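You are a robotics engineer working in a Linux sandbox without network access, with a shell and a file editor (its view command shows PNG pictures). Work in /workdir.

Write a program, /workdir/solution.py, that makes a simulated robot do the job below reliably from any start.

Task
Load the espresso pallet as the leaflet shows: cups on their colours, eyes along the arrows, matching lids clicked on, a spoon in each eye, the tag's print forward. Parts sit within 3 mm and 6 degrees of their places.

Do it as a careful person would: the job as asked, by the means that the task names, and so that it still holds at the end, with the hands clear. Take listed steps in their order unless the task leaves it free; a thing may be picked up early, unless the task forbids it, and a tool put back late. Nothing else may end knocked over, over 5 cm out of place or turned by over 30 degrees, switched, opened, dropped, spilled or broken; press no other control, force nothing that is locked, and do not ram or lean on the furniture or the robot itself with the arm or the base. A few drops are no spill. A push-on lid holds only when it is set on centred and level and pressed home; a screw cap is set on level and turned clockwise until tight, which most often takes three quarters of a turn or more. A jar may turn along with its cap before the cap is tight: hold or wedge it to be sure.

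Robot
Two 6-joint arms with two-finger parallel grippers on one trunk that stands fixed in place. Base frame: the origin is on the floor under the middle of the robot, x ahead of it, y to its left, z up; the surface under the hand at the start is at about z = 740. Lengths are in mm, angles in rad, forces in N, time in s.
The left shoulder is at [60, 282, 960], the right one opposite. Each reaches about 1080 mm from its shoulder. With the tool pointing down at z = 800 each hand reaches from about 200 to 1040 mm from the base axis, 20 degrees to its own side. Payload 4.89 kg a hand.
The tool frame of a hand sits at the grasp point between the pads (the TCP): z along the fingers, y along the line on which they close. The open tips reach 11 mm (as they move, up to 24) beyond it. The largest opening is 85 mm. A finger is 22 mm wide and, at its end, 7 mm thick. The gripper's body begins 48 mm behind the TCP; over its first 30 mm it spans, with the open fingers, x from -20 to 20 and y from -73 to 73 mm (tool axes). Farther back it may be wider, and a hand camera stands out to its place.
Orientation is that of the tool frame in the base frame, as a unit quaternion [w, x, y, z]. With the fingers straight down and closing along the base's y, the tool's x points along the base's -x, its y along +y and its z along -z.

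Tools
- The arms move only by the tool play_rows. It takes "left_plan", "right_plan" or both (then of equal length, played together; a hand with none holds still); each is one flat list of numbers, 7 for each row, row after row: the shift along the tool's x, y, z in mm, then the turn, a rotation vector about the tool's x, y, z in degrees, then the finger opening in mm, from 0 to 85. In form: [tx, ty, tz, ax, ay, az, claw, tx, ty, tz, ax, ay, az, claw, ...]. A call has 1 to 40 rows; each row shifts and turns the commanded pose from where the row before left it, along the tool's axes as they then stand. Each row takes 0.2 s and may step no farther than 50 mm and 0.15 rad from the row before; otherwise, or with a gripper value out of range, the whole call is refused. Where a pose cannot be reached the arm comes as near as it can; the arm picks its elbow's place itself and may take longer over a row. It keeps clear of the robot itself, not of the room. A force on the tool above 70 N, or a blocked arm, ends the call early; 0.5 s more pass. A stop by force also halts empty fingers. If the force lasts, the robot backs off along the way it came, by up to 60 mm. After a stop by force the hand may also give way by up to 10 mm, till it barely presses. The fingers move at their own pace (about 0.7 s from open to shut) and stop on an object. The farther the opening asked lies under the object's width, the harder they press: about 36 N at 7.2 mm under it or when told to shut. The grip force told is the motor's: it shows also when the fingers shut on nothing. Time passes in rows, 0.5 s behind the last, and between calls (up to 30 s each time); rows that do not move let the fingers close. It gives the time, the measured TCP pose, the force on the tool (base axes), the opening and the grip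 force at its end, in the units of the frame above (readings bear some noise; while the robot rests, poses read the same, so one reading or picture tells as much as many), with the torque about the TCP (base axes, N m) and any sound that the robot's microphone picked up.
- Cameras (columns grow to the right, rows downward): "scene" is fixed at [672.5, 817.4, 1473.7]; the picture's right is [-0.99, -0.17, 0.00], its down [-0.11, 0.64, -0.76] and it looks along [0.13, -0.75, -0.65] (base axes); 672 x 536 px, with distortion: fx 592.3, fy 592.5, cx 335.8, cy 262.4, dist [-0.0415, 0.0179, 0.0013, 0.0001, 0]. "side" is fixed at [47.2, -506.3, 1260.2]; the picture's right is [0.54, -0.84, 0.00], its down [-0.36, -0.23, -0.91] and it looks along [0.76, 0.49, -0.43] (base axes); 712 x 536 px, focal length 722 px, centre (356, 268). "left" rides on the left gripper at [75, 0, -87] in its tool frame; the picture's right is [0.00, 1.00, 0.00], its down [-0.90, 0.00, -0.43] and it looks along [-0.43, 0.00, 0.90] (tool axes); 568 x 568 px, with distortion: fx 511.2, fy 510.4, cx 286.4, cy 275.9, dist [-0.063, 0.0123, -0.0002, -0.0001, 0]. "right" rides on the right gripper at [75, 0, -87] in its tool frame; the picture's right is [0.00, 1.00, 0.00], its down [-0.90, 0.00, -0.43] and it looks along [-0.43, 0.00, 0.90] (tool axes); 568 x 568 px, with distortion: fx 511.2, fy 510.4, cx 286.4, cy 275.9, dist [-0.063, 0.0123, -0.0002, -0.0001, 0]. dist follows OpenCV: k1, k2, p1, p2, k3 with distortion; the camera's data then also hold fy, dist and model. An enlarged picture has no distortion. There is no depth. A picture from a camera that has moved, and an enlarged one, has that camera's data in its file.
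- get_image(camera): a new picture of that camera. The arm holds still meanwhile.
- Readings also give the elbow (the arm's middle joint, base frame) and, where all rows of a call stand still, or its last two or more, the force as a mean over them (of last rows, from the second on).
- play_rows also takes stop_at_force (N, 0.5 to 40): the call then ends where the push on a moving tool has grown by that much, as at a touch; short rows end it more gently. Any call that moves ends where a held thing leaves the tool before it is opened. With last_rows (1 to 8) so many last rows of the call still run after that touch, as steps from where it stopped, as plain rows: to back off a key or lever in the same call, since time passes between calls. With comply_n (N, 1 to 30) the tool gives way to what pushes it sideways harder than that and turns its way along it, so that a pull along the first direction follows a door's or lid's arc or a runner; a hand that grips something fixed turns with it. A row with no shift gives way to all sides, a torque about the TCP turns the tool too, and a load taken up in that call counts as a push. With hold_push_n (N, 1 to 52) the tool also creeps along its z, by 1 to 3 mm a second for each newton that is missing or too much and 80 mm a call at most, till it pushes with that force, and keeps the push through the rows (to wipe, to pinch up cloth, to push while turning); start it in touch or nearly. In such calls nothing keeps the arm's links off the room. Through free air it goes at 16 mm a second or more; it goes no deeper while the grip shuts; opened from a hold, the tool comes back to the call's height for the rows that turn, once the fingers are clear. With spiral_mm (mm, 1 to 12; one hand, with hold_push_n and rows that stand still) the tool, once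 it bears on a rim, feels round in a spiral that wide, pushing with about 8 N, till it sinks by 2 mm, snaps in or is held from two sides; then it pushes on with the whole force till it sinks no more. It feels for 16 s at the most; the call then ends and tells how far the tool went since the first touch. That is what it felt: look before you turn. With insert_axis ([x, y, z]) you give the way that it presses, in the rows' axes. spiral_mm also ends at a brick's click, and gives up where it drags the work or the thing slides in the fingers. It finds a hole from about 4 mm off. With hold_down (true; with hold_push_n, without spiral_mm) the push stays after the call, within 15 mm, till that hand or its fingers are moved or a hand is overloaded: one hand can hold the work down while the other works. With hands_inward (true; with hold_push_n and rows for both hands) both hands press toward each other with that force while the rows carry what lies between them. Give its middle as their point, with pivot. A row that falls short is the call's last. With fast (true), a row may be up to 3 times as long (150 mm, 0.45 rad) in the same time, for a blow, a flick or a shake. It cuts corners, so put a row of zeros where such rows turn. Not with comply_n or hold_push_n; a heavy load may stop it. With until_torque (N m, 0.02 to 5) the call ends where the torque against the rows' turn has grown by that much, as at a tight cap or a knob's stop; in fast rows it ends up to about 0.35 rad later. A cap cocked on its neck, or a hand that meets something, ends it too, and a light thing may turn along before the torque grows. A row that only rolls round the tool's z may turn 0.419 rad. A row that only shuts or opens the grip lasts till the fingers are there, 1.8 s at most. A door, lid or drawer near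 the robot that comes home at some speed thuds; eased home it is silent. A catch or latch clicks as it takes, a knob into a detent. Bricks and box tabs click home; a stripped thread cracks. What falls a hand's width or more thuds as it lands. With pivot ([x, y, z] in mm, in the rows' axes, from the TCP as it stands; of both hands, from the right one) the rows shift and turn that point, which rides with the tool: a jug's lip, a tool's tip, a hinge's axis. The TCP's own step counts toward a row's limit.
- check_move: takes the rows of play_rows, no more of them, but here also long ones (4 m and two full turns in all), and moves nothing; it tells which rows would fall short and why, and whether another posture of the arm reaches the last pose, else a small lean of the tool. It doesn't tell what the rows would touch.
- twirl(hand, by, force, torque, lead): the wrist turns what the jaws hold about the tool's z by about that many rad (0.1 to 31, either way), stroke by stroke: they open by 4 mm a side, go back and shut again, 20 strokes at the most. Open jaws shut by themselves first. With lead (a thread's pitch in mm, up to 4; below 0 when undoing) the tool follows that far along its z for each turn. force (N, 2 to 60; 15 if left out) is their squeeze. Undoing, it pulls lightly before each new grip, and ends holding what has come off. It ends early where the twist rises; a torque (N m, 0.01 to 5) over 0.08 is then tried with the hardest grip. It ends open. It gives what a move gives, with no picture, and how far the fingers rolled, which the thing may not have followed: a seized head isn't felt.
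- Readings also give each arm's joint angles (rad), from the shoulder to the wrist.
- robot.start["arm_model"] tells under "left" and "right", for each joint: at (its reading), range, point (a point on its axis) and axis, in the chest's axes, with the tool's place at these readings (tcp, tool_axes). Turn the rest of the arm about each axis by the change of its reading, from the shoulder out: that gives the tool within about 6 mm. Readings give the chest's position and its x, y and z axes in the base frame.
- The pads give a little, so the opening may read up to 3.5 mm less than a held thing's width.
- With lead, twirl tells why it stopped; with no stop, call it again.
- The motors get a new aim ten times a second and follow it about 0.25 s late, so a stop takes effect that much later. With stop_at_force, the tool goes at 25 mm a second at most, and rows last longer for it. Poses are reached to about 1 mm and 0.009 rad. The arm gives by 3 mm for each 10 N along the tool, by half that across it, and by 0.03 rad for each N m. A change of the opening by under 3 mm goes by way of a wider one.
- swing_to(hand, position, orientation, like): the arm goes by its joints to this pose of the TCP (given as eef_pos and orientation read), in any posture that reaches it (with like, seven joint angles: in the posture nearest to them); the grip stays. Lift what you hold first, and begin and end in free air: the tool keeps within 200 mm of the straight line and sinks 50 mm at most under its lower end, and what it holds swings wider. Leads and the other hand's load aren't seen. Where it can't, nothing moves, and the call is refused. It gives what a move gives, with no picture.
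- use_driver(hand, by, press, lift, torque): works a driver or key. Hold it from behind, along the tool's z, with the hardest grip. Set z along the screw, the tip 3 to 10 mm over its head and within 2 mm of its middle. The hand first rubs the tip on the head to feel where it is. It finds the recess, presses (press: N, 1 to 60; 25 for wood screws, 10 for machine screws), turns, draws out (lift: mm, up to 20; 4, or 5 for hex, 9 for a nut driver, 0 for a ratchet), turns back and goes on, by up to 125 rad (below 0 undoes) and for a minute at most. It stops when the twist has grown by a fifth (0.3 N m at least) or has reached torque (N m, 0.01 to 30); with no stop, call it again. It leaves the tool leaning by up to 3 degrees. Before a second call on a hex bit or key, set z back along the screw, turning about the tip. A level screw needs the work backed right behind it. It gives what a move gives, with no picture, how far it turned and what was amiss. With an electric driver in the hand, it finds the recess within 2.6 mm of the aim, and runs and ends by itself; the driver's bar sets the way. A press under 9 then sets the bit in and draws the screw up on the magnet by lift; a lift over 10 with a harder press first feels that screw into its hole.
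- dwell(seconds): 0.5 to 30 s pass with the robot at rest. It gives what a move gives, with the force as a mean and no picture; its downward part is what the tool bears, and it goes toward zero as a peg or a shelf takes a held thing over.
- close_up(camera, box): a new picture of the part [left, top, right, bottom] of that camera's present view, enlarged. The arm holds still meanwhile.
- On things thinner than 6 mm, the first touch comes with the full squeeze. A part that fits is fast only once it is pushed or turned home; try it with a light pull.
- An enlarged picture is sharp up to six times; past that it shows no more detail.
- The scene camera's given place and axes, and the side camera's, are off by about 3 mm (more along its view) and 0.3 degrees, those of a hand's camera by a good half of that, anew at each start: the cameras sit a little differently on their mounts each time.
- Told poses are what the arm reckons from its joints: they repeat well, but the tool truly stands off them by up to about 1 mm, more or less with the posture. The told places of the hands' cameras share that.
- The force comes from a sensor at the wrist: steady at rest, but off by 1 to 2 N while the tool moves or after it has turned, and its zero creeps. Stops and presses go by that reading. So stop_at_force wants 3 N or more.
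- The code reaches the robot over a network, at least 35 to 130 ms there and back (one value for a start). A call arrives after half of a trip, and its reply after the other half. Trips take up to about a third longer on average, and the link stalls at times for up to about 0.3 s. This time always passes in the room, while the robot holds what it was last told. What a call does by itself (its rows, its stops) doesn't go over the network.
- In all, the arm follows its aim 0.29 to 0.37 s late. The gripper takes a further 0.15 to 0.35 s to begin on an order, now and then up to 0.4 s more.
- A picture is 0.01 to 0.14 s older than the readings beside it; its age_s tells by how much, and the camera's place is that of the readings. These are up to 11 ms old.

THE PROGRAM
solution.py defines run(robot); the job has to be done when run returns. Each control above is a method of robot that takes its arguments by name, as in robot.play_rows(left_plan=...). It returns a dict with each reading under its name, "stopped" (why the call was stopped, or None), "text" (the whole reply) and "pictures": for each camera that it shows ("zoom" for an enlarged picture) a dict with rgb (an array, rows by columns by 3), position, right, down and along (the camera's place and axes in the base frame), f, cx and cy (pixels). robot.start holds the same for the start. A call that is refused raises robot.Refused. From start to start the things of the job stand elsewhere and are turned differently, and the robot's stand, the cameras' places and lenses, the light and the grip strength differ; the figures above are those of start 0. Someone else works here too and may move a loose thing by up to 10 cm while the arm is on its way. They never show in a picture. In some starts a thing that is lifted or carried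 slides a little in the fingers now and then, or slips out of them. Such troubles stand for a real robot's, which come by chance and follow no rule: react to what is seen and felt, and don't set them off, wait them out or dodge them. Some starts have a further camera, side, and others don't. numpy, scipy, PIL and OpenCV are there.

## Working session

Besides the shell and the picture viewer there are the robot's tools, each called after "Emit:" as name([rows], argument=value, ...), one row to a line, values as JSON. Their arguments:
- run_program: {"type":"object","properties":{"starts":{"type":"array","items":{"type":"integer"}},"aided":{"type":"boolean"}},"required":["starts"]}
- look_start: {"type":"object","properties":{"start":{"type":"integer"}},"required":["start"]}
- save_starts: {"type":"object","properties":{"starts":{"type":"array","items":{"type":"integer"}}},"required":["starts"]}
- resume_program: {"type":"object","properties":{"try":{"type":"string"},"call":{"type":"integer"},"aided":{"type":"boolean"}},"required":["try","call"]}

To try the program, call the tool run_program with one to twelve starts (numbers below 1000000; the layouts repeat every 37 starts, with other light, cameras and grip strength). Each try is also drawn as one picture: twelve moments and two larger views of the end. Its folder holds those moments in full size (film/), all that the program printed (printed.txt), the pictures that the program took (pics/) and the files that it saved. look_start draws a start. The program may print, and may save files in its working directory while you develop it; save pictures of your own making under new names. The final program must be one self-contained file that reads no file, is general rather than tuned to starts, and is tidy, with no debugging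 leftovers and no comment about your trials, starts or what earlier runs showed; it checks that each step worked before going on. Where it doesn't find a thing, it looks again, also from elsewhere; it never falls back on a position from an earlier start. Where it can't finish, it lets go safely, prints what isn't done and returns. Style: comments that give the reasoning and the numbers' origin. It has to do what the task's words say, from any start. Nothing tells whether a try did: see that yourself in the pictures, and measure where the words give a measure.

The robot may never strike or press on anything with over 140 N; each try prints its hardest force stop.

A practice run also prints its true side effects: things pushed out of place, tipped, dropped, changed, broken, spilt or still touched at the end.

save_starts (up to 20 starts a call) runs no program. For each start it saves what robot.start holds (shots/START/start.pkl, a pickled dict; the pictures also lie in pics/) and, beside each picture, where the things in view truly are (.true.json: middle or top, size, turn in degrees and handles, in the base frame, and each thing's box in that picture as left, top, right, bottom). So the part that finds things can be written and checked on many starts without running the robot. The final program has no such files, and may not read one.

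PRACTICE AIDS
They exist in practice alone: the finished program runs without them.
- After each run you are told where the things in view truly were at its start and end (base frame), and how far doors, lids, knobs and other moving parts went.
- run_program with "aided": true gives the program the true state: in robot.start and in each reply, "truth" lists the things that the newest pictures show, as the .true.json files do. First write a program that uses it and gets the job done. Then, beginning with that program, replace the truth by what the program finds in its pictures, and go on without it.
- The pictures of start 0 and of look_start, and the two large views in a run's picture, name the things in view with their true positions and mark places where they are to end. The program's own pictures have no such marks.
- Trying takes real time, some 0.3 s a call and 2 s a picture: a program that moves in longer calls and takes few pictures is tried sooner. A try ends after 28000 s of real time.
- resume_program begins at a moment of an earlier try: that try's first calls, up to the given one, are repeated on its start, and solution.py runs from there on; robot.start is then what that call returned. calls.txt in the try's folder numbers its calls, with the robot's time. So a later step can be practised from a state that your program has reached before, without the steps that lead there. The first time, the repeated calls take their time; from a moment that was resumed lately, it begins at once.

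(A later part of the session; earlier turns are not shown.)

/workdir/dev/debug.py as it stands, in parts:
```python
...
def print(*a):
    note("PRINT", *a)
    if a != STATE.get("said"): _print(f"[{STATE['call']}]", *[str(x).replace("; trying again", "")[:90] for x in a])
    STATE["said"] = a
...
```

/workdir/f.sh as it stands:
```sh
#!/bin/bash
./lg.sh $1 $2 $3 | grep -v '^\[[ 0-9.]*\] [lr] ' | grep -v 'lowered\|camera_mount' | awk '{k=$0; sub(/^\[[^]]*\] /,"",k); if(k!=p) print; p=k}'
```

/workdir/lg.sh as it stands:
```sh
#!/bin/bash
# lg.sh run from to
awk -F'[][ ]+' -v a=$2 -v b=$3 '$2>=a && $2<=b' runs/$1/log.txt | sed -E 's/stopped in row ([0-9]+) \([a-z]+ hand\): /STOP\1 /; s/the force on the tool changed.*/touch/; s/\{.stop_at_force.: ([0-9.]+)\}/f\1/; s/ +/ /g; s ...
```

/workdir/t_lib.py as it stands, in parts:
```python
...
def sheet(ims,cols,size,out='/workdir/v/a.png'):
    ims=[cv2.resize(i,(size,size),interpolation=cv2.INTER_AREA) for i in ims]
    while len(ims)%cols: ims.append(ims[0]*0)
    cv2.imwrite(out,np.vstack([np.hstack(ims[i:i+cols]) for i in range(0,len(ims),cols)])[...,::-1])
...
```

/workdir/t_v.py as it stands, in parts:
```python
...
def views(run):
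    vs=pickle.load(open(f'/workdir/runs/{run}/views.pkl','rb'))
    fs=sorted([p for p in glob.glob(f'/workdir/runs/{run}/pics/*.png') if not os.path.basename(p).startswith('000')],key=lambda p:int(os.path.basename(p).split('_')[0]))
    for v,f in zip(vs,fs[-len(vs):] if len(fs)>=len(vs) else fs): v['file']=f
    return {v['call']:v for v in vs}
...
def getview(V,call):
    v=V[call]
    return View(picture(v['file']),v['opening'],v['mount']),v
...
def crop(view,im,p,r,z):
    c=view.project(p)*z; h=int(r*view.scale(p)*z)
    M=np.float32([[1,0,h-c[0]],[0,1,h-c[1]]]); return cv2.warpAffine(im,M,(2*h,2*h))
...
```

Emit:
run_program(starts=[133,135,136,137,138,139,140,142,143,144,145,146], aided=true)

```text
start 133: the program ran to its end; ended at 895 s after 428 calls; force stops 0; side effects: none; picture: runs/033_start133/film.png
truly, at the start (base frame, mm): espresso cup middle [769.0, 211.0, 779.0], turned 157.0 degrees; tasting spoon middle [715.0, -115.0, 787.0], turned -90.0 degrees; espresso cup middle [870.0, 277.0, 779.0], turned -69.0 degrees; tasting spoon middle [715.0, -165.0, 787.0], turned -90.0 degrees; espresso cup middle [775.0, 339.0, 779.0], turned 26.0 degrees; tasting spoon middle [715.0, -215.0, 787.0], turned -90.0 degrees; espresso cup middle [878.0, 185.0, 779.0], turned -94.0 degrees; tasting spoon middle [715.0, -265.0, 787.0], turned -90.0 degrees; batch tag middle [700.0, 235.0, 766.0], turned -90.0 degrees; espresso lid middle [936.0, -301.0, 753.0], turned -132.0 degrees; espresso lid middle [833.0, -284.0, 755.0], turned 150.0 degrees; espresso lid middle [653.0, -25.0, 754.0], turned 27.0 degrees; espresso lid middle [694.0, -343.0, 752.0], turned 47.0 degrees; espresso pallet middle [815.0, 15.0, 765.0], turned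 -90.0 degrees; cup set board middle [800.0, 15.0, 768.0], turned -90.0 degrees
truly, at the end (base frame, mm): espresso cup middle [871.0, 67.0, 799.0], turned 91.0 degrees; tasting spoon middle [871.0, 96.0, 809.0], turned 89.0 degrees; espresso cup middle [871.0, -40.0, 799.0], turned -90.0 degrees; tasting spoon middle [780.0, 97.0, 809.0], turned 87.0 degrees; espresso cup middle [781.0, 68.0, 799.0], turned 91.0 degrees; tasting spoon middle [871.0, -70.0, 809.0], turned -90.0 degrees; espresso cup middle [780.0, -39.0, 799.0], turned -89.0 degrees; tasting spoon middle [781.0, -69.0, 809.0], turned -91.0 degrees; batch tag middle [720.0, 15.0, 786.0], turned 90.0 degrees; espresso lid middle [871.0, 59.0, 829.0], turned -73.0 degrees; espresso lid middle [871.0, -31.0, 829.0], turned -180.0 degrees; espresso lid middle [781.0, 59.0, 829.0], turned 14.0 degrees; espresso lid middle [780.0, -31.0, 829.0], turned 94.0 degrees
[184] red spoon: FORCED DROP row 25
[195] red spoon: stopped in row 1 (left hand): the held thing left the tool; the commanded pose 
[196] red spoon: stopped in row 3 (left hand): the held thing left the tool; the commanded pose 
[199] red spoon: it is no longer where it was
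[262] orange spoon: FORCED DROP row 4
[353] tag: FORCED DROP row 5
calls 428 t 895.2 cpu 170

start 135: the program ran to its end; ended at 1908 s after 572 calls; force stops 0; side effects: cs spoon on the floor; picture: runs/033_start135/film.png
truly, at the start (base frame, mm): espresso cup middle [810.0, 348.0, 779.0], turned 96.0 degrees; tasting spoon middle [765.0, -65.0, 787.0], turned -90.0 degrees; espresso cup middle [925.0, 382.0, 779.0], turned 135.0 degrees; tasting spoon middle [765.0, -115.0, 787.0], turned -90.0 degrees; espresso cup middle [661.0, 255.0, 771.0], turned 125.0 degrees; tasting spoon middle [765.0, -165.0, 787.0], turned -90.0 degrees; espresso cup middle [971.0, 253.0, 779.0], turned -88.0 degrees; tasting spoon middle [765.0, -215.0, 787.0], turned -90.0 degrees; batch tag middle [750.0, 285.0, 766.0], turned -90.0 degrees; espresso lid middle [857.0, -230.0, 755.0], turned -74.0 degrees; espresso lid middle [697.0, -31.0, 753.0], turned 92.0 degrees; espresso lid middle [852.0, -119.0, 755.0], turned 30.0 degrees; espresso lid middle [822.0, -341.0, 747.0], turned 107.0 degrees
truly, at the end (base frame, mm): espresso cup middle [921.0, 118.0, 799.0], turned 90.0 degrees; tasting spoon middle [921.0, 147.0, 809.0], turned 91.0 degrees; espresso cup middle [922.0, 12.0, 799.0], turned -91.0 degrees; tasting spoon middle [835.0, -141.0, 2.0], turned 132.0 degrees; espresso cup middle [832.0, 118.0, 799.0], turned 91.0 degrees; tasting spoon middle [920.0, -18.0, 809.0], turned 91.0 degrees; espresso cup middle [831.0, 12.0, 799.0], turned -90.0 degrees; tasting spoon middle [830.0, -17.0, 809.0], turned 90.0 degrees; batch tag middle [771.0, 66.0, 786.0], turned -90.0 degrees; espresso lid middle [921.0, 109.0, 829.0], turned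 -59.0 degrees; espresso lid middle [922.0, 20.0, 829.0], turned -148.0 degrees; espresso lid middle [832.0, 109.0, 829.0], turned -13.0 degrees; espresso lid middle [831.0, 20.0, 829.0], turned 137.0 degrees
[19] blue cup: it lies otherwise than it seemed
[186] red spoon: FORCED DROP row 13
[270] red spoon: it isn't where it was put
[355] red spoon: it isn't to be seen
[431] FAILED the red spoon can't be brought to its place
[440] orange spoon: FORCED DROP row 3
[507] yellow spoon: FORCED DROP row 4
calls 572 t 1907.7 cpu 890

start 136: the program ran to its end; ended at 702 s after 353 calls; force stops 0; side effects: none; picture: runs/033_start136/film.png
truly, at the start (base frame, mm): espresso cup middle [641.0, 320.0, 771.0], turned 8.0 degrees; tasting spoon middle [715.0, -65.0, 787.0], turned -90.0 degrees; espresso cup middle [920.0, 364.0, 779.0], turned -174.0 degrees; tasting spoon middle [715.0, -115.0, 787.0], turned -90.0 degrees; espresso cup middle [628.0, 224.0, 771.0], turned 58.0 degrees; tasting spoon middle [715.0, -165.0, 787.0], turned -90.0 degrees; espresso cup middle [601.0, 109.0, 771.0], turned -130.0 degrees; tasting spoon middle [715.0, -215.0, 787.0], turned -90.0 degrees; batch tag middle [700.0, 285.0, 766.0], turned -90.0 degrees; espresso lid middle [882.0, -286.0, 752.0], turned 13.0 degrees; espresso lid middle [1020.0, -216.0, 747.0], turned 180.0 degrees; espresso lid middle [880.0, -138.0, 755.0], turned 150.0 degrees; espresso lid middle [781.0, -235.0, 755.0], turned 29.0 degrees; espresso pallet middle [815.0, 65.0, 765.0], turned -90.0 degrees; cup set board middle [800.0, 65.0, 768.0], turned -90.0 degrees
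truly, at the end (base frame, mm): espresso cup middle [871.0, 118.0, 799.0], turned 90.0 degrees; tasting spoon middle [871.0, 148.0, 809.0], turned 92.0 degrees; espresso cup middle [871.0, 13.0, 799.0], turned -89.0 degrees; tasting spoon middle [780.0, 148.0, 809.0], turned -91.0 degrees; espresso cup middle [781.0, 120.0, 799.0], turned 91.0 degrees; tasting spoon middle [872.0, -17.0, 809.0], turned -92.0 degrees; espresso cup middle [781.0, 12.0, 799.0], turned -90.0 degrees; tasting spoon middle [781.0, -17.0, 809.0], turned 89.0 degrees; batch tag middle [720.0, 65.0, 786.0], turned -90.0 degrees; espresso lid middle [871.0, 110.0, 829.0], turned 134.0 degrees; espresso lid middle [871.0, 21.0, 829.0], turned -148.0 degrees; espresso lid middle [781.0, 111.0, 829.0], turned -179.0 degrees; espresso lid middle [781.0, 20.0, 829.0], turned 45.0 degrees
[183] blue spoon: FORCED DROP row 25
[195] red spoon: FORCED DROP row 4
[286] yellow spoon: FORCED DROP row 5
calls 353 t 702.3 cpu 106

start 137: the program ran to its end; ended at 1887 s after 640 calls; force stops 0; side effects: none; picture: runs/033_start137/film.png
truly, at the start (base frame, mm): espresso cup middle [675.0, 78.0, 771.0], turned -127.0 degrees; tasting spoon middle [765.0, -165.0, 787.0], turned -90.0 degrees; espresso cup middle [979.0, 268.0, 779.0], turned 123.0 degrees; tasting spoon middle [765.0, -215.0, 787.0], turned -90.0 degrees; espresso cup middle [791.0, 291.0, 779.0], turned -77.0 degrees; tasting spoon middle [765.0, -265.0, 787.0], turned -90.0 degrees; espresso cup middle [910.0, 133.0, 779.0], turned -15.0 degrees; tasting spoon middle [765.0, -315.0, 787.0], turned -90.0 degrees; batch tag middle [750.0, 185.0, 766.0], turned -90.0 degrees; espresso lid middle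 [926.0, -348.0, 755.0], turned -49.0 degrees; espresso lid middle [747.0, -381.0, 753.0], turned -121.0 degrees; espresso lid middle [928.0, -223.0, 755.0], turned -173.0 degrees; espresso lid middle [679.0, -190.0, 747.0], turned 28.0 degrees; espresso pallet middle [865.0, -35.0, 765.0], turned -90.0 degrees; cup set board middle [850.0, -35.0, 768.0], turned -90.0 degrees
truly, at the end (base frame, mm): espresso cup middle [921.0, 17.0, 799.0], turned 90.0 degrees; tasting spoon middle [920.0, 47.0, 809.0], turned 87.0 degrees; espresso cup middle [921.0, -89.0, 799.0], turned -91.0 degrees; tasting spoon middle [832.0, 47.0, 809.0], turned 89.0 degrees; espresso cup middle [831.0, 18.0, 799.0], turned 89.0 degrees; tasting spoon middle [919.0, -118.0, 809.0], turned -89.0 degrees; espresso cup middle [831.0, -89.0, 799.0], turned -91.0 degrees; tasting spoon middle [831.0, -119.0, 809.0], turned -92.0 degrees; batch tag middle [775.0, 109.0, 773.0], turned 3.0 degrees; espresso lid middle [921.0, 9.0, 829.0], turned -2.0 degrees; espresso lid middle [921.0, -80.0, 829.0], turned -31.0 degrees; espresso lid middle [831.0, 10.0, 829.0], turned -141.0 degrees; espresso lid middle [831.0, -81.0, 829.0], turned 27.0 degrees
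[176] blue spoon: FORCED DROP row 4
[281] red spoon: FORCED DROP row 16
[395] tag: FORCED DROP row 6
[479] tag: it isn't to be seen
[636] FAILED the tag can't be brought to its place
calls 640 t 1887.3 cpu 697

start 138: the program ran to its end; ended at 1164 s after 496 calls; force stops 0; side effects: none; picture: runs/033_start138/film.png
truly, at the start (base frame, mm): espresso cup middle [609.0, 235.0, 771.0], turned 123.0 degrees; tasting spoon middle [715.0, -15.0, 787.0], turned -90.0 degrees; espresso cup middle [898.0, 430.0, 779.0], turned -72.0 degrees; tasting spoon middle [715.0, -65.0, 787.0], turned -90.0 degrees; espresso cup middle [628.0, 129.0, 771.0], turned -154.0 degrees; tasting spoon middle [715.0, -115.0, 787.0], turned -90.0 degrees; espresso cup middle [775.0, 301.0, 779.0], turned 34.0 degrees; tasting spoon middle [715.0, -165.0, 787.0], turned -90.0 degrees; batch tag middle [700.0, 335.0, 766.0], turned -90.0 degrees; espresso lid middle [921.0, -160.0, 755.0], turned -117.0 degrees; espresso lid middle [779.0, -233.0, 753.0], turned -142.0 degrees; espresso lid middle [778.0, -109.0, 755.0], turned -171.0 degrees; espresso lid middle [639.0, -269.0, 747.0], turned 41.0 degrees; espresso pallet middle [815.0, 115.0, 765.0], turned -90.0 degrees; cup set board middle [800.0, 115.0, 768.0], turned -90.0 degrees
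truly, at the end (base frame, mm): espresso cup middle [870.0, 168.0, 799.0], turned 90.0 degrees; tasting spoon middle [871.0, 197.0, 809.0], turned 90.0 degrees; espresso cup middle [872.0, 61.0, 799.0], turned -91.0 degrees; tasting spoon middle [780.0, 197.0, 809.0], turned -93.0 degrees; espresso cup middle [781.0, 167.0, 799.0], turned 90.0 degrees; tasting spoon middle [871.0, 31.0, 809.0], turned -95.0 degrees; espresso cup middle [782.0, 60.0, 799.0], turned -90.0 degrees; tasting spoon middle [781.0, 31.0, 809.0], turned -90.0 degrees; batch tag middle [720.0, 115.0, 786.0], turned -90.0 degrees; espresso lid middle [871.0, 159.0, 829.0], turned -87.0 degrees; espresso lid middle [872.0, 69.0, 829.0], turned -36.0 degrees; espresso lid middle [781.0, 159.0, 829.0], turned -171.0 degrees; espresso lid middle [782.0, 69.0, 829.0], turned 71.0 degrees
[204] red spoon: FORCED DROP row 19
[221] red spoon: it is no longer where it was
[317] orange spoon: FORCED DROP row 4
[325] orange spoon: it lies otherwise than it seemed
[332] orange spoon: the fingers missed it
[442] tag: FORCED DROP row 1
calls 496 t 1164.3 cpu 307

start 139: the program ran to its end; ended at 759 s after 357 calls; force stops 0; side effects: none; picture: runs/033_start139/film.png
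truly, at the start (base frame, mm): espresso cup middle [633.0, 104.0, 771.0], turned -86.0 degrees; tasting spoon middle [715.0, -115.0, 787.0], turned -90.0 degrees; espresso cup middle [633.0, 246.0, 771.0], turned 145.0 degrees; tasting spoon middle [715.0, -165.0, 787.0], turned -90.0 degrees; espresso cup middle [743.0, 324.0, 779.0], turned 148.0 degrees; tasting spoon middle [715.0, -215.0, 787.0], turned -90.0 degrees; espresso cup middle [882.0, 216.0, 779.0], turned 97.0 degrees; tasting spoon middle [715.0, -265.0, 787.0], turned -90.0 degrees; batch tag middle [700.0, 235.0, 766.0], turned -90.0 degrees; espresso lid middle [606.0, -19.0, 747.0], turned 34.0 degrees; espresso lid middle [891.0, -331.0, 753.0], turned -10.0 degrees; espresso lid middle [717.0, -340.0, 752.0], turned 4.0 degrees; espresso lid middle [635.0, -124.0, 751.0], turned 155.0 degrees
truly, at the end (base frame, mm): espresso cup middle [872.0, 69.0, 799.0], turned 90.0 degrees; tasting spoon middle [872.0, 100.0, 809.0], turned 89.0 degrees; espresso cup middle [871.0, -38.0, 799.0], turned -90.0 degrees; tasting spoon middle [781.0, 98.0, 809.0], turned 90.0 degrees; espresso cup middle [781.0, 68.0, 799.0], turned 91.0 degrees; tasting spoon middle [871.0, -67.0, 809.0], turned -91.0 degrees; espresso cup middle [780.0, -38.0, 799.0], turned -90.0 degrees; tasting spoon middle [781.0, -67.0, 809.0], turned -91.0 degrees; batch tag middle [721.0, 15.0, 786.0], turned -90.0 degrees; espresso lid middle [872.0, 61.0, 829.0], turned 64.0 degrees; espresso lid middle [871.0, -29.0, 829.0], turned 81.0 degrees; espresso lid middle [781.0, 59.0, 829.0], turned 95.0 degrees; espresso lid middle [780.0, -29.0, 829.0], turned 154.0 degrees
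[208] orange spoon: FORCED DROP row 6
[215] orange spoon: it is no longer where it was
[282] yellow spoon: FORCED DROP row 5
[328] tag: FORCED DROP row 2
calls 357 t 759.0 cpu 99

start 140: the program ran to its end; ended at 1295 s after 611 calls; force stops 0; side effects: cs spoon on the floor; picture: runs/033_start140/film.png
truly, at the start (base frame, mm): espresso cup middle [705.0, -103.0, 779.0], turned 174.0 degrees; tasting spoon middle [765.0, -165.0, 787.0], turned -90.0 degrees; espresso cup middle [1072.0, 311.0, 771.0], turned -50.0 degrees; tasting spoon middle [765.0, -215.0, 787.0], turned -90.0 degrees; espresso cup middle [736.0, 291.0, 779.0], turned 99.0 degrees; tasting spoon middle [765.0, -265.0, 787.0], turned -90.0 degrees; espresso cup middle [907.0, 302.0, 779.0], turned 74.0 degrees; tasting spoon middle [765.0, -315.0, 787.0], turned -90.0 degrees; batch tag middle [750.0, 185.0, 766.0], turned -90.0 degrees; espresso lid middle [856.0, -290.0, 755.0], turned 125.0 degrees; espresso lid middle [675.0, -279.0, 747.0], turned -13.0 degrees; espresso lid middle [849.0, -197.0, 755.0], turned -3.0 degrees; espresso lid middle [731.0, -378.0, 752.0], turned -84.0 degrees
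truly, at the end (base frame, mm): espresso cup middle [921.0, 20.0, 799.0], turned 91.0 degrees; tasting spoon middle [920.0, 49.0, 809.0], turned 90.0 degrees; espresso cup middle [922.0, -88.0, 799.0], turned -90.0 degrees; tasting spoon middle [1283.0, -437.0, 2.0], turned 121.0 degrees; espresso cup middle [832.0, 18.0, 799.0], turned 90.0 degrees; tasting spoon middle [922.0, -118.0, 809.0], turned -90.0 degrees; espresso cup middle [831.0, -88.0, 799.0], turned -91.0 degrees; tasting spoon middle [831.0, -117.0, 809.0], turned -91.0 degrees; batch tag middle [770.0, -34.0, 786.0], turned -90.0 degrees; espresso lid middle [922.0, 11.0, 829.0], turned 96.0 degrees; espresso lid middle [922.0, -80.0, 829.0], turned 3.0 degrees; espresso lid middle [832.0, 9.0, 829.0], turned -19.0 degrees; espresso lid middle [831.0, -79.0, 829.0], turned 5.0 degrees
[166] blue spoon: FORCED DROP row 4
[177] blue spoon: the fingers missed it
[329] red spoon: FORCED DROP row 2
[358] red spoon: the other hand met something
[378] red spoon: it isn't held out as it seemed
[406] red spoon: the other hand met something
[467] red spoon: the hand fell short of its pose
[478] red spoon: the other hand met something
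[486] red spoon: it isn't held out as it seemed
[498] red spoon: the other hand met something
[510] FAILED the red spoon can't be brought to its place
[569] tag: FORCED DROP row 4
calls 611 t 1295.3 cpu 225

start 142: the program ran to its end; ended at 716 s after 381 calls; force stops 0; side effects: none; picture: runs/033_start142/film.png
truly, at the start (base frame, mm): espresso cup middle [959.0, 300.0, 771.0], turned -30.0 degrees; tasting spoon middle [715.0, -215.0, 787.0], turned -90.0 degrees; espresso cup middle [623.0, 97.0, 771.0], turned 66.0 degrees; tasting spoon middle [715.0, -265.0, 787.0], turned -90.0 degrees; espresso cup middle [780.0, 248.0, 779.0], turned 106.0 degrees; tasting spoon middle [715.0, -315.0, 787.0], turned -90.0 degrees; espresso cup middle [887.0, 101.0, 779.0], turned 121.0 degrees; tasting spoon middle [715.0, -365.0, 787.0], turned -90.0 degrees; batch tag middle [700.0, 135.0, 766.0], turned -90.0 degrees; espresso lid middle [951.0, -344.0, 753.0], turned 95.0 degrees; espresso lid middle [860.0, -279.0, 755.0], turned 102.0 degrees; espresso lid middle [924.0, -476.0, 747.0], turned 174.0 degrees; espresso lid middle [600.0, -201.0, 747.0], turned -28.0 degrees
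truly, at the end (base frame, mm): espresso cup middle [871.0, -30.0, 799.0], turned 90.0 degrees; tasting spoon middle [871.0, -1.0, 809.0], turned -90.0 degrees; espresso cup middle [870.0, -139.0, 799.0], turned -90.0 degrees; tasting spoon middle [781.0, -3.0, 809.0], turned 91.0 degrees; espresso cup middle [781.0, -33.0, 799.0], turned 90.0 degrees; tasting spoon middle [871.0, -168.0, 809.0], turned -89.0 degrees; espresso cup middle [780.0, -138.0, 799.0], turned -90.0 degrees; tasting spoon middle [781.0, -167.0, 809.0], turned -89.0 degrees; batch tag middle [720.0, -85.0, 786.0], turned -90.0 degrees; espresso lid middle [871.0, -39.0, 829.0], turned 109.0 degrees; espresso lid middle [870.0, -131.0, 829.0], turned 117.0 degrees; espresso lid middle [781.0, -41.0, 829.0], turned -155.0 degrees; espresso lid middle [780.0, -129.0, 829.0], turned -28.0 degrees
[161] blue spoon: it slipped out as it was lifted
[176] blue spoon: FORCED DROP row 15
[247] orange spoon: FORCED DROP row 1
[299] tag: FORCED DROP row 3
[307] tag: it lies otherwise than it seemed
calls 381 t 715.9 cpu 85

start 143: the program ran to its end; ended at 682 s after 342 calls; force stops 0; side effects: none; picture: runs/033_start143/film.png
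truly, at the start (base frame, mm): espresso cup middle [771.0, 180.0, 779.0], turned -180.0 degrees; tasting spoon middle [715.0, -115.0, 787.0], turned -90.0 degrees; espresso cup middle [629.0, 99.0, 771.0], turned 114.0 degrees; tasting spoon middle [715.0, -165.0, 787.0], turned -90.0 degrees; espresso cup middle [810.0, 334.0, 779.0], turned -162.0 degrees; tasting spoon middle [715.0, -215.0, 787.0], turned -90.0 degrees; espresso cup middle [897.0, 219.0, 779.0], turned 99.0 degrees; tasting spoon middle [715.0, -265.0, 787.0], turned -90.0 degrees; batch tag middle [700.0, 235.0, 766.0], turned -90.0 degrees; espresso lid middle [812.0, -264.0, 755.0], turned -85.0 degrees; espresso lid middle [675.0, -380.0, 747.0], turned 93.0 degrees; espresso lid middle [774.0, -390.0, 747.0], turned 95.0 degrees; espresso lid middle [618.0, -217.0, 747.0], turned 120.0 degrees; espresso pallet middle [815.0, 15.0, 765.0], turned -90.0 degrees; cup set board middle [800.0, 15.0, 768.0], turned -90.0 degrees
truly, at the end (base frame, mm): espresso cup middle [870.0, 69.0, 799.0], turned 90.0 degrees; tasting spoon middle [871.0, 99.0, 809.0], turned 88.0 degrees; espresso cup middle [870.0, -37.0, 799.0], turned -90.0 degrees; tasting spoon middle [781.0, 98.0, 809.0], turned 89.0 degrees; espresso cup middle [781.0, 68.0, 799.0], turned 89.0 degrees; tasting spoon middle [870.0, -66.0, 809.0], turned -92.0 degrees; espresso cup middle [781.0, -38.0, 799.0], turned -89.0 degrees; tasting spoon middle [782.0, -67.0, 809.0], turned -86.0 degrees; batch tag middle [720.0, 16.0, 786.0], turned -90.0 degrees; espresso lid middle [870.0, 60.0, 829.0], turned -86.0 degrees; espresso lid middle [870.0, -29.0, 829.0], turned 137.0 degrees; espresso lid middle [781.0, 60.0, 829.0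], turned 140.0 degrees; espresso lid middle [781.0, -29.0, 829.0], turned 136.0 degrees
[185] red spoon: FORCED DROP row 23
[251] yellow spoon: FORCED DROP row 8
[264] tag: FORCED DROP row 3
calls 342 t 682.3 cpu 83

start 144: the program ran to its end; ended at 934 s after 438 calls; force stops 0; side effects: none; picture: runs/033_start144/film.png
truly, at the start (base frame, mm): espresso cup middle [666.0, 422.0, 779.0], turned -171.0 degrees; tasting spoon middle [715.0, -15.0, 787.0], turned -90.0 degrees; espresso cup middle [927.0, 430.0, 779.0], turned 12.0 degrees; tasting spoon middle [715.0, -65.0, 787.0], turned -90.0 degrees; espresso cup middle [760.0, 500.0, 771.0], turned -178.0 degrees; tasting spoon middle [715.0, -115.0, 787.0], turned -90.0 degrees; espresso cup middle [773.0, 366.0, 779.0], turned 22.0 degrees; tasting spoon middle [715.0, -165.0, 787.0], turned -90.0 degrees; batch tag middle [700.0, 335.0, 766.0], turned -90.0 degrees; espresso lid middle [795.0, -301.0, 747.0], turned 74.0 degrees; espresso lid middle [783.0, -82.0, 755.0], turned -94.0 degrees; espresso lid middle [911.0, -46.0, 755.0], turned -113.0 degrees; espresso lid middle [654.0, -170.0, 754.0], turned 174.0 degrees
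truly, at the end (base frame, mm): espresso cup middle [870.0, 168.0, 799.0], turned 92.0 degrees; tasting spoon middle [869.0, 197.0, 809.0], turned 90.0 degrees; espresso cup middle [872.0, 61.0, 799.0], turned -91.0 degrees; tasting spoon middle [782.0, 198.0, 809.0], turned 89.0 degrees; espresso cup middle [780.0, 169.0, 799.0], turned 88.0 degrees; tasting spoon middle [871.0, 32.0, 809.0], turned -91.0 degrees; espresso cup middle [780.0, 61.0, 799.0], turned -90.0 degrees; tasting spoon middle [780.0, 32.0, 809.0], turned -90.0 degrees; batch tag middle [720.0, 115.0, 786.0], turned -90.0 degrees; espresso lid middle [870.0, 159.0, 829.0], turned 129.0 degrees; espresso lid middle [872.0, 70.0, 829.0], turned -95.0 degrees; espresso lid middle [780.0, 160.0, 829.0], turned -115.0 degrees; espresso lid middle [780.0, 70.0, 829.0], turned 112.0 degrees
[75] blue lid: stopped in row 10 (right hand): the held thing left the tool; the commanded pose
[136] yellow cup: it lies otherwise than it seemed
[197] blue spoon: stopped in row 22 (left hand): the held thing left the tool; the commanded pos
[206] blue spoon: it is no longer where it was
[292] orange spoon: FORCED DROP row 0
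[305] orange spoon: it slipped out as it was lifted
[338] yellow spoon: FORCED DROP row 0
[371] tag: FORCED DROP row 1
calls 438 t 933.7 cpu 159

start 145: the program ran to its end; ended at 878 s after 400 calls; force stops 0; side effects: none; picture: runs/033_start145/film.png
truly, at the start (base frame, mm): espresso cup middle [830.0, 201.0, 779.0], turned 108.0 degrees; tasting spoon middle [715.0, -115.0, 787.0], turned -90.0 degrees; espresso cup middle [1067.0, 328.0, 771.0], turned -115.0 degrees; tasting spoon middle [715.0, -165.0, 787.0], turned -90.0 degrees; espresso cup middle [627.0, 325.0, 771.0], turned -172.0 degrees; tasting spoon middle [715.0, -215.0, 787.0], turned -90.0 degrees; espresso cup middle [800.0, 301.0, 779.0], turned 4.0 degrees; tasting spoon middle [715.0, -265.0, 787.0], turned -90.0 degrees; batch tag middle [700.0, 235.0, 766.0], turned -90.0 degrees; espresso lid middle [758.0, -377.0, 747.0], turned 157.0 degrees; espresso lid middle [785.0, -182.0, 755.0], turned -5.0 degrees; espresso lid middle [949.0, -283.0, 753.0], turned 44.0 degrees; espresso lid middle [606.0, -229.0, 747.0], turned -132.0 degrees
truly, at the end (base frame, mm): espresso cup middle [871.0, 68.0, 799.0], turned 90.0 degrees; tasting spoon middle [698.0, -28.0, 750.0], turned -76.0 degrees; espresso cup middle [871.0, -40.0, 799.0], turned -90.0 degrees; tasting spoon middle [780.0, 98.0, 809.0], turned 88.0 degrees; espresso cup middle [780.0, 68.0, 799.0], turned 91.0 degrees; tasting spoon middle [872.0, -68.0, 809.0], turned -92.0 degrees; espresso cup middle [781.0, -40.0, 799.0], turned -89.0 degrees; tasting spoon middle [781.0, -68.0, 809.0], turned -89.0 degrees; batch tag middle [721.0, 15.0, 786.0], turned -90.0 degrees; espresso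 lid middle [871.0, 59.0, 829.0], turned -158.0 degrees; espresso lid middle [871.0, -31.0, 829.0], turned 26.0 degrees; espresso lid middle [781.0, 59.0, 829.0], turned 73.0 degrees; espresso lid middle [780.0, -31.0, 829.0], turned -116.0 degrees
[39] orange cup: it is no longer where it was
[133] yellow cup: stopped in row 12 (left hand): the held thing left the tool; the commanded pos
[145] yellow cup: stopped in row 18 (left hand): the held thing left the tool; the commanded pos
[210] blue spoon: FORCED DROP row 14
[224] blue spoon: stopped in row 21 (left hand): the held thing left the tool; the commanded pos
[229] blue spoon: the fingers have no room where it lies
[230] FAILED the blue spoon can't be brought to its place
[261] orange spoon: FORCED DROP row 1
[292] yellow spoon: it slipped out as it was lifted
[295] yellow spoon: it is no longer where it was
[308] yellow spoon: FORCED DROP row 5
[320] yellow spoon: the fingers missed it
[335] yellow spoon: stopped in row 8 (right hand): the held thing left the tool; the commanded p
calls 400 t 878.4 cpu 175

start 146: the program ran to its end; ended at 1005 s after 471 calls; force stops 0; side effects: none; picture: runs/033_start146/film.png
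truly, at the start (base frame, mm): espresso cup middle [881.0, 291.0, 771.0], turned 76.0 degrees; tasting spoon middle [765.0, -215.0, 787.0], turned -90.0 degrees; espresso cup middle [671.0, -33.0, 771.0], turned 108.0 degrees; tasting spoon middle [765.0, -265.0, 787.0], turned -90.0 degrees; espresso cup middle [855.0, 167.0, 779.0], turned 92.0 degrees; tasting spoon middle [765.0, -315.0, 787.0], turned -90.0 degrees; espresso cup middle [1023.0, 263.0, 771.0], turned 158.0 degrees; tasting spoon middle [765.0, -365.0, 787.0], turned -90.0 degrees; batch tag middle [750.0, 135.0, 766.0], turned -90.0 degrees; espresso lid middle [1002.0, -368.0, 753.0], turned -133.0 degrees; espresso lid middle [890.0, -362.0, 755.0], turned 145.0 degrees; espresso lid middle [940.0, -250.0, 755.0], turned -90.0 degrees; espresso lid middle [759.0, -434.0, 752.0], turned 144.0 degrees; espresso pallet middle [865.0, -85.0, 765.0], turned -90.0 degrees; cup set board middle [850.0, -85.0, 768.0], turned -90.0 degrees
truly, at the end (base frame, mm): espresso cup middle [922.0, -32.0, 799.0], turned 89.0 degrees; tasting spoon middle [922.0, -2.0, 809.0], turned -90.0 degrees; espresso cup middle [922.0, -137.0, 799.0], turned -90.0 degrees; tasting spoon middle [832.0, -1.0, 809.0], turned 90.0 degrees; espresso cup middle [832.0, -31.0, 799.0], turned 91.0 degrees; tasting spoon middle [922.0, -166.0, 809.0], turned -90.0 degrees; espresso cup middle [831.0, -137.0, 799.0], turned -90.0 degrees; tasting spoon middle [832.0, -167.0, 809.0], turned -89.0 degrees; batch tag middle [770.0, -85.0, 786.0], turned -90.0 degrees; espresso lid middle [921.0, -40.0, 829.0], turned -90.0 degrees; espresso lid middle [922.0, -129.0, 829.0], turned 161.0 degrees; espresso lid middle [832.0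, -39.0, 829.0], turned -44.0 degrees; espresso lid middle [831.0, -129.0, 829.0], turned -141.0 degrees
[176] blue spoon: FORCED DROP row 25
[184] blue spoon: it is no longer where it was
[265] red spoon: FORCED DROP row 14
[332] yellow spoon: FORCED DROP row 2
[351] yellow spoon: it isn't held out as it seemed
calls 471 t 1005.2 cpu 159
```

```bash
cd /workdir && ./f.sh 033_start133 350 430 | cut -c1-200; echo; ./f.sh 033_start135 186 275 | cut -c1-200
```

```text
[353 703.5] PRINT tag: FORCED DROP row 5; trying again
[357 709.0] spot_fallen tag 0.19 [775.8 54.4 773.7] h-122.0 T97.3 | err [65.6 -106.8 5.4] yaw 54.0 trueT 180 cpu 7.5
[359 721.0] track tag False None share 0.00 misfit 
[361 723.7] spot_fallen tag 0.16 [689.2 141.1 768.5] h3.1 T3.3 | err [-21.8 -37.7 20.5] yaw 179.1 trueT 180 cpu 8.4
[363 737.8] spot_fallen tag 0.19 [697.7 60.4 769.1] h-2.8 T1.4 | err [-12.7 -118.3 21.1] yaw 173.2 trueT 180 cpu 8.2
[365 749.6] spot_fallen tag 0.16 [675.7 -38.7 752.5] h178.8 T89.0 | err [-34.9 -199.7 -13.1] yaw -5.2 trueT 180 cpu 7.4
[368 765.5] spot_fallen tag 0.12 [657.5 -287.2 749.6] h174.5 T28.9 | err [-56.1 -474.1 -0.6] yaw -9.5 trueT 180 cpu 6.4
[371 779.0] spot_fallen tag 0.71 [706.2 181.4 754.2] h4.1 T1.8 | err [-3.2 2.2 6.2] yaw -179.9 trueT 180 cpu 6.5
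[373 788.6] refind_fallen tag 0.86 [708. 178.6 749.8] h2.5 T4.5 | err [-0.6 -0. 1.8] yaw 178.5 trueT 180 cpu 0.2
[373 788.6] track tag True [710.8 179.4 785.7] h2.5 T175.5 share 0.86 | err [-0.6 -0. 1.8] yaw 178.5 trueT 180 misfit 
[373 788.6] plan_floor_grip ('left', array([0., 0., 0.]), array([0., 1., 0.]), 50, 0, 180, 0) cpu 0.1
[375 792.6] refind_fallen tag 0.72 [710.9 179.4 784.8] h3.8 T178.4 | err [0.4 0.3 0.8] yaw 179.8 trueT 180 cpu 0.2
[375 792.6] track tag True [710.9 179.4 784.8] h3.8 T178.4 share 0.52 | err [0.4 0.3 0.8] yaw 179.8 trueT 180 misfit 
[381 802.0] hold tag moved [0. 0.1 0.1] [-0.2 0.7 0.2] share 0.98 | err [1.4 -0.2 0.2] yaw 179.8 trueT 180
[381 802.0] plan_meeting None cpu 0.0
[386 810.7] HANDED None w 84.8
[388 813.0] spot_fallen tag 0.56 [788.7 246.5 750.7] h3.4 T88.3 | err [-0.4 -1.3 2.3] yaw 179.4 trueT 90 cpu 6.7
[390 824.2] refind_fallen tag 0.88 [789.8 247.3 750.2] h-81.7 T90.0 | err [0.7 -0.6 1.3] yaw 94.3 trueT 90 cpu 0.2
[390 824.2] track tag True [825.7 249.5 750.3] h98.3 T90.0 share 0.81 | err [0.7 -0.6 1.3] yaw -85.7 trueT 90 misfit 
[390 824.2] plan_floor_grip ('left', array([0., 0., 0.]), array([0., 1., 0.]), 50, 0, 0, 0) cpu 0.1
[392 828.5] refind_fallen tag 0.62 [825.5 249.6 750.4] h25.4 T89.0 | err [0.5 -0.5 1.8] yaw -158.6 trueT 90 cpu 0.2
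[392 828.5] track tag True [825.5 249.6 750.4] h25.4 T89.0 share 0.67 | err [0.5 -0.5 1.8] yaw -158.6 trueT 90 misfit 
[398 837.7] hold tag moved [0.2 0. -0.1] [0.4 -0.4 -0.5] share 1.00 | err [0.7 0. 0.8] yaw -145.3 trueT 90
[398 837.7] plan_meeting [697.8 36.8 893. ] h-120.7 T135.3 cpu 0.0
[402 848.2] see_offered share 0.95 moved [0.1 -0. -2.1] h-0.1 T3.9 | err [0.9 1.4 -1.6] yaw -179.3 trueT 134 cpu 0.0
[409 858.7] HANDED tag w 50.1
[412 867.8] hold tag moved [-0.6 -0. -1.6] [0. 5.7 0.3] share 0.79 | err [0.4 -1.4 -1. ] yaw 179.6 trueT 177
[412 867.8] goal tag shift [0.4 0.1 0. ] turn -0.0 
[414 869.0] hold tag moved [0.5 0.1 -0. ] [0. -2. 0.1] share 0.91 | err [-0.2 -0.3 -0.8] yaw 179.8 trueT 178
[414 869.0] goal tag shift [0.6 0.4 0. ] turn 0.0 
[423 879.5] track tag True [719. 14. 768.1] h0.2 T1.2 share 0.91 | err [-0.6 -1. 0.1] yaw -179.8 trueT 180 misfit [0.1 1.2]
[423 879.5] INSPECT tag [0.1 1.2] ok
[426 889.5] review blue lid 0.98
[426 889.5] review orange lid 0.81
[426 889.5] review red lid 0.98
[426 889.5] review yellow lid 0.86
[426 889.5] review blue spoon 0.89
[426 889.5] review red spoon 0.96
[426 889.5] review orange spoon 0.96
[426 889.5] review yellow spoon 0.48
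[426 889.5] review tag 0.65

[186 374.9] PRINT red spoon: FORCED DROP row 13; trying again
[189 380.3] spot_fallen red spoon 0.57 [725.3 134.8 752.3] h-177.5 T88.3 | err [-3.1 2.8 -1.6] yaw 93.5 trueT 83 cpu 13.1
[191 397.9] refind_fallen red spoon 0.41 [726. 134. 750.1] h179.5 T95.1 | err [-0.7 1.9 -8.1] yaw 90.5 trueT 83 cpu 0.7
[191 397.9] track red spoon True [726. 134. 750.1] h179.5 T95.1 share 0.25 | err [-0.7 1.9 -8.1] yaw 90.5 trueT 83 misfit 
[191 397.9] plan_floor_grip ('left', array([0., 0., 29.]), array([1., 0., 0.]), 6, 0, 180, 0) cpu 0.5
[193 405.6] refind_fallen red spoon 0.35 [727.3 135.7 752.9] h79.8 T101.8 | err [1. 2.9 -9.3] yaw -9.2 trueT 83 cpu 0.7
[193 405.6] track red spoon True [727.3 135.7 752.9] h79.8 T101.8 share 0.68 | err [1. 2.9 -9.3] yaw -9.2 trueT 83 misfit 
[199 415.1] hold red spoon moved [-0.2 0.2 -0.4] [2.6 0.6 -0.7] share 0.63 | err [1.1 2.6 -8.2] yaw -10.7 trueT 83
[199 415.1] plan_meeting [748.2 85.2 905.6] h-122.0 T129.3 cpu 0.0
[203 429.1] see_offered share 0.79 moved [-1.1 -0.6 0.5] h0.2 T9.6 | err [-2.2 -3.6 -0.5] yaw -175.6 trueT 32 cpu 0.1
[210 439.1] HANDED red spoon w 4.8
[213 448.4] hold red spoon moved [-0. -0.1 -0. ] [0. -0. -0.] share 0.92 | err [-3.1 0.3 2.8] yaw 179.3 trueT 9
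[213 448.4] goal red spoon shift [-0.5 0.1 0.2] turn 0.1 
[215 449.7] hold red spoon moved [0. 0. 0.] [-0. 0. 0.] share 0.92 | err [-3.4 -0.2 2.3] yaw 179.3 trueT 9
[215 449.7] goal red spoon shift [-0.5 0.1 0.5] turn 0.1 
[222 458.3] hold red spoon moved [0.1 0.1 0. ] [-0.1 0. -0. ] share 0.92 | err [-3.6 0.5 2.8] yaw 179.4 trueT 8
[222 458.3] goal red spoon shift [-0.6 0.2 0.5] turn 0.1 
[228 465.7] hold red spoon moved [0.1 -0. 0. ] [-0. 0. -0.] share 0.92 | err [-4.1 0.9 2.1] yaw 179.9 trueT 8
[228 465.7] goal red spoon shift [-0.6 0.3 0.4] turn 0.1 
[235 473.9] hold red spoon moved [0. 0.1 0. ] [-0.1 -0. 0. ] share 0.87 | err [-2.2 0.8 1.8] yaw 179.4 trueT 11
[235 473.9] goal red spoon shift [-0.6 0.2 0.3] turn 0.1 
[241 480.3] hold red spoon moved [0. -0.1 0. ] [0.4 -0. 0. ] share 0.88 | err [-2.8 0.5 1.6] yaw 179.3 trueT 12
[241 480.3] goal red spoon shift [-0.6 0.2 0.3] turn 0.1 
[248 488.6] hold red spoon moved [0. 0. 0.] [-0.3 0. 0. ] share 0.88 | err [-1.6 0.6 1.7] yaw 179.4 trueT 13
[248 488.6] goal red spoon shift [-0.5 0.1 0.5] turn 0.1 
[254 495.2] hold red spoon moved [0. -0. 0.] [0. -0. 0.] share 0.88 | err [-1.5 -0.1 0.9] yaw -180.0 trueT 12
[254 495.2] goal red spoon shift [-0.5 0.1 0.4] turn 0.1 
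[261 503.4] hold red spoon moved [0. -0. -0.] [-0.1 0. 0. ] share 0.88 | err [-1.6 0.3 0.1] yaw -180.0 trueT 15
[261 503.4] goal red spoon shift [-0.6 -0.1 0.4] turn 0.1 
[270 517.2] track red spoon False None share 0.30 misfit 
[270 517.2] PRINT red spoon: it isn't where it was put; trying again
[272 520.7] spot_fallen red spoon 0.33 [704.7 -87.7 751.6] h-135.1 T82.3 | err [-58.9 112. -30.7] yaw -135.1 trueT 0 cpu 12.6
[274 536.4] refind_fallen red spoon 0.09 [705.6 -84.2 739. ] h-178.6 T86.6 | err [-56.8 115.7 -45.9] yaw -178.6 trueT 0 cpu 0.7
[274 536.4] track red spoon False None share 0.47 misfit 
```

```bash
cd /workdir && export OMP_NUM_THREADS=1 OPENBLAS_NUM_THREADS=1; cat > t_rt.py <<'EOF'
from t_v import *
V=views('033_start133'); ims=[]
for c in (373,375,388,390,392,402,414,423):
    view,v=getview(V,c)
    t=[t for t in v['truth'] if t['name']=='batch tag'][0]
    im=cv2.resize((view.image**.7*255).astype(np.uint8),None,fx=2,fy=2,interpolation=cv2.INTER_CUBIC)
    im=crop(view,im,np.array(t['centre'],float),45,2); im=cv2.resize(im,(300,300)); cv2.putText(im,str(c),(5,25),0,.8,(255,255,0),2); ims.append(im); print(c,t['centre'],t['yaw'],t['tilt'])
sheet(ims,4,300)
EOF
python t_rt.py
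```

```text
373 [710.0, 179.0, 766.0] 94.0 180
375 [710.0, 179.0, 766.0] 94.0 180
388 [807.0, 249.0, 749.0] 94.0 90
390 [807.0, 249.0, 749.0] 94.0 90
392 [807.0, 249.0, 749.0] 94.0 90
402 [684.0, 13.0, 891.0] 150.0 134
414 [720.0, 14.0, 823.0] 90.0 178
423 [720.0, 15.0, 786.0] 90.0 180
```

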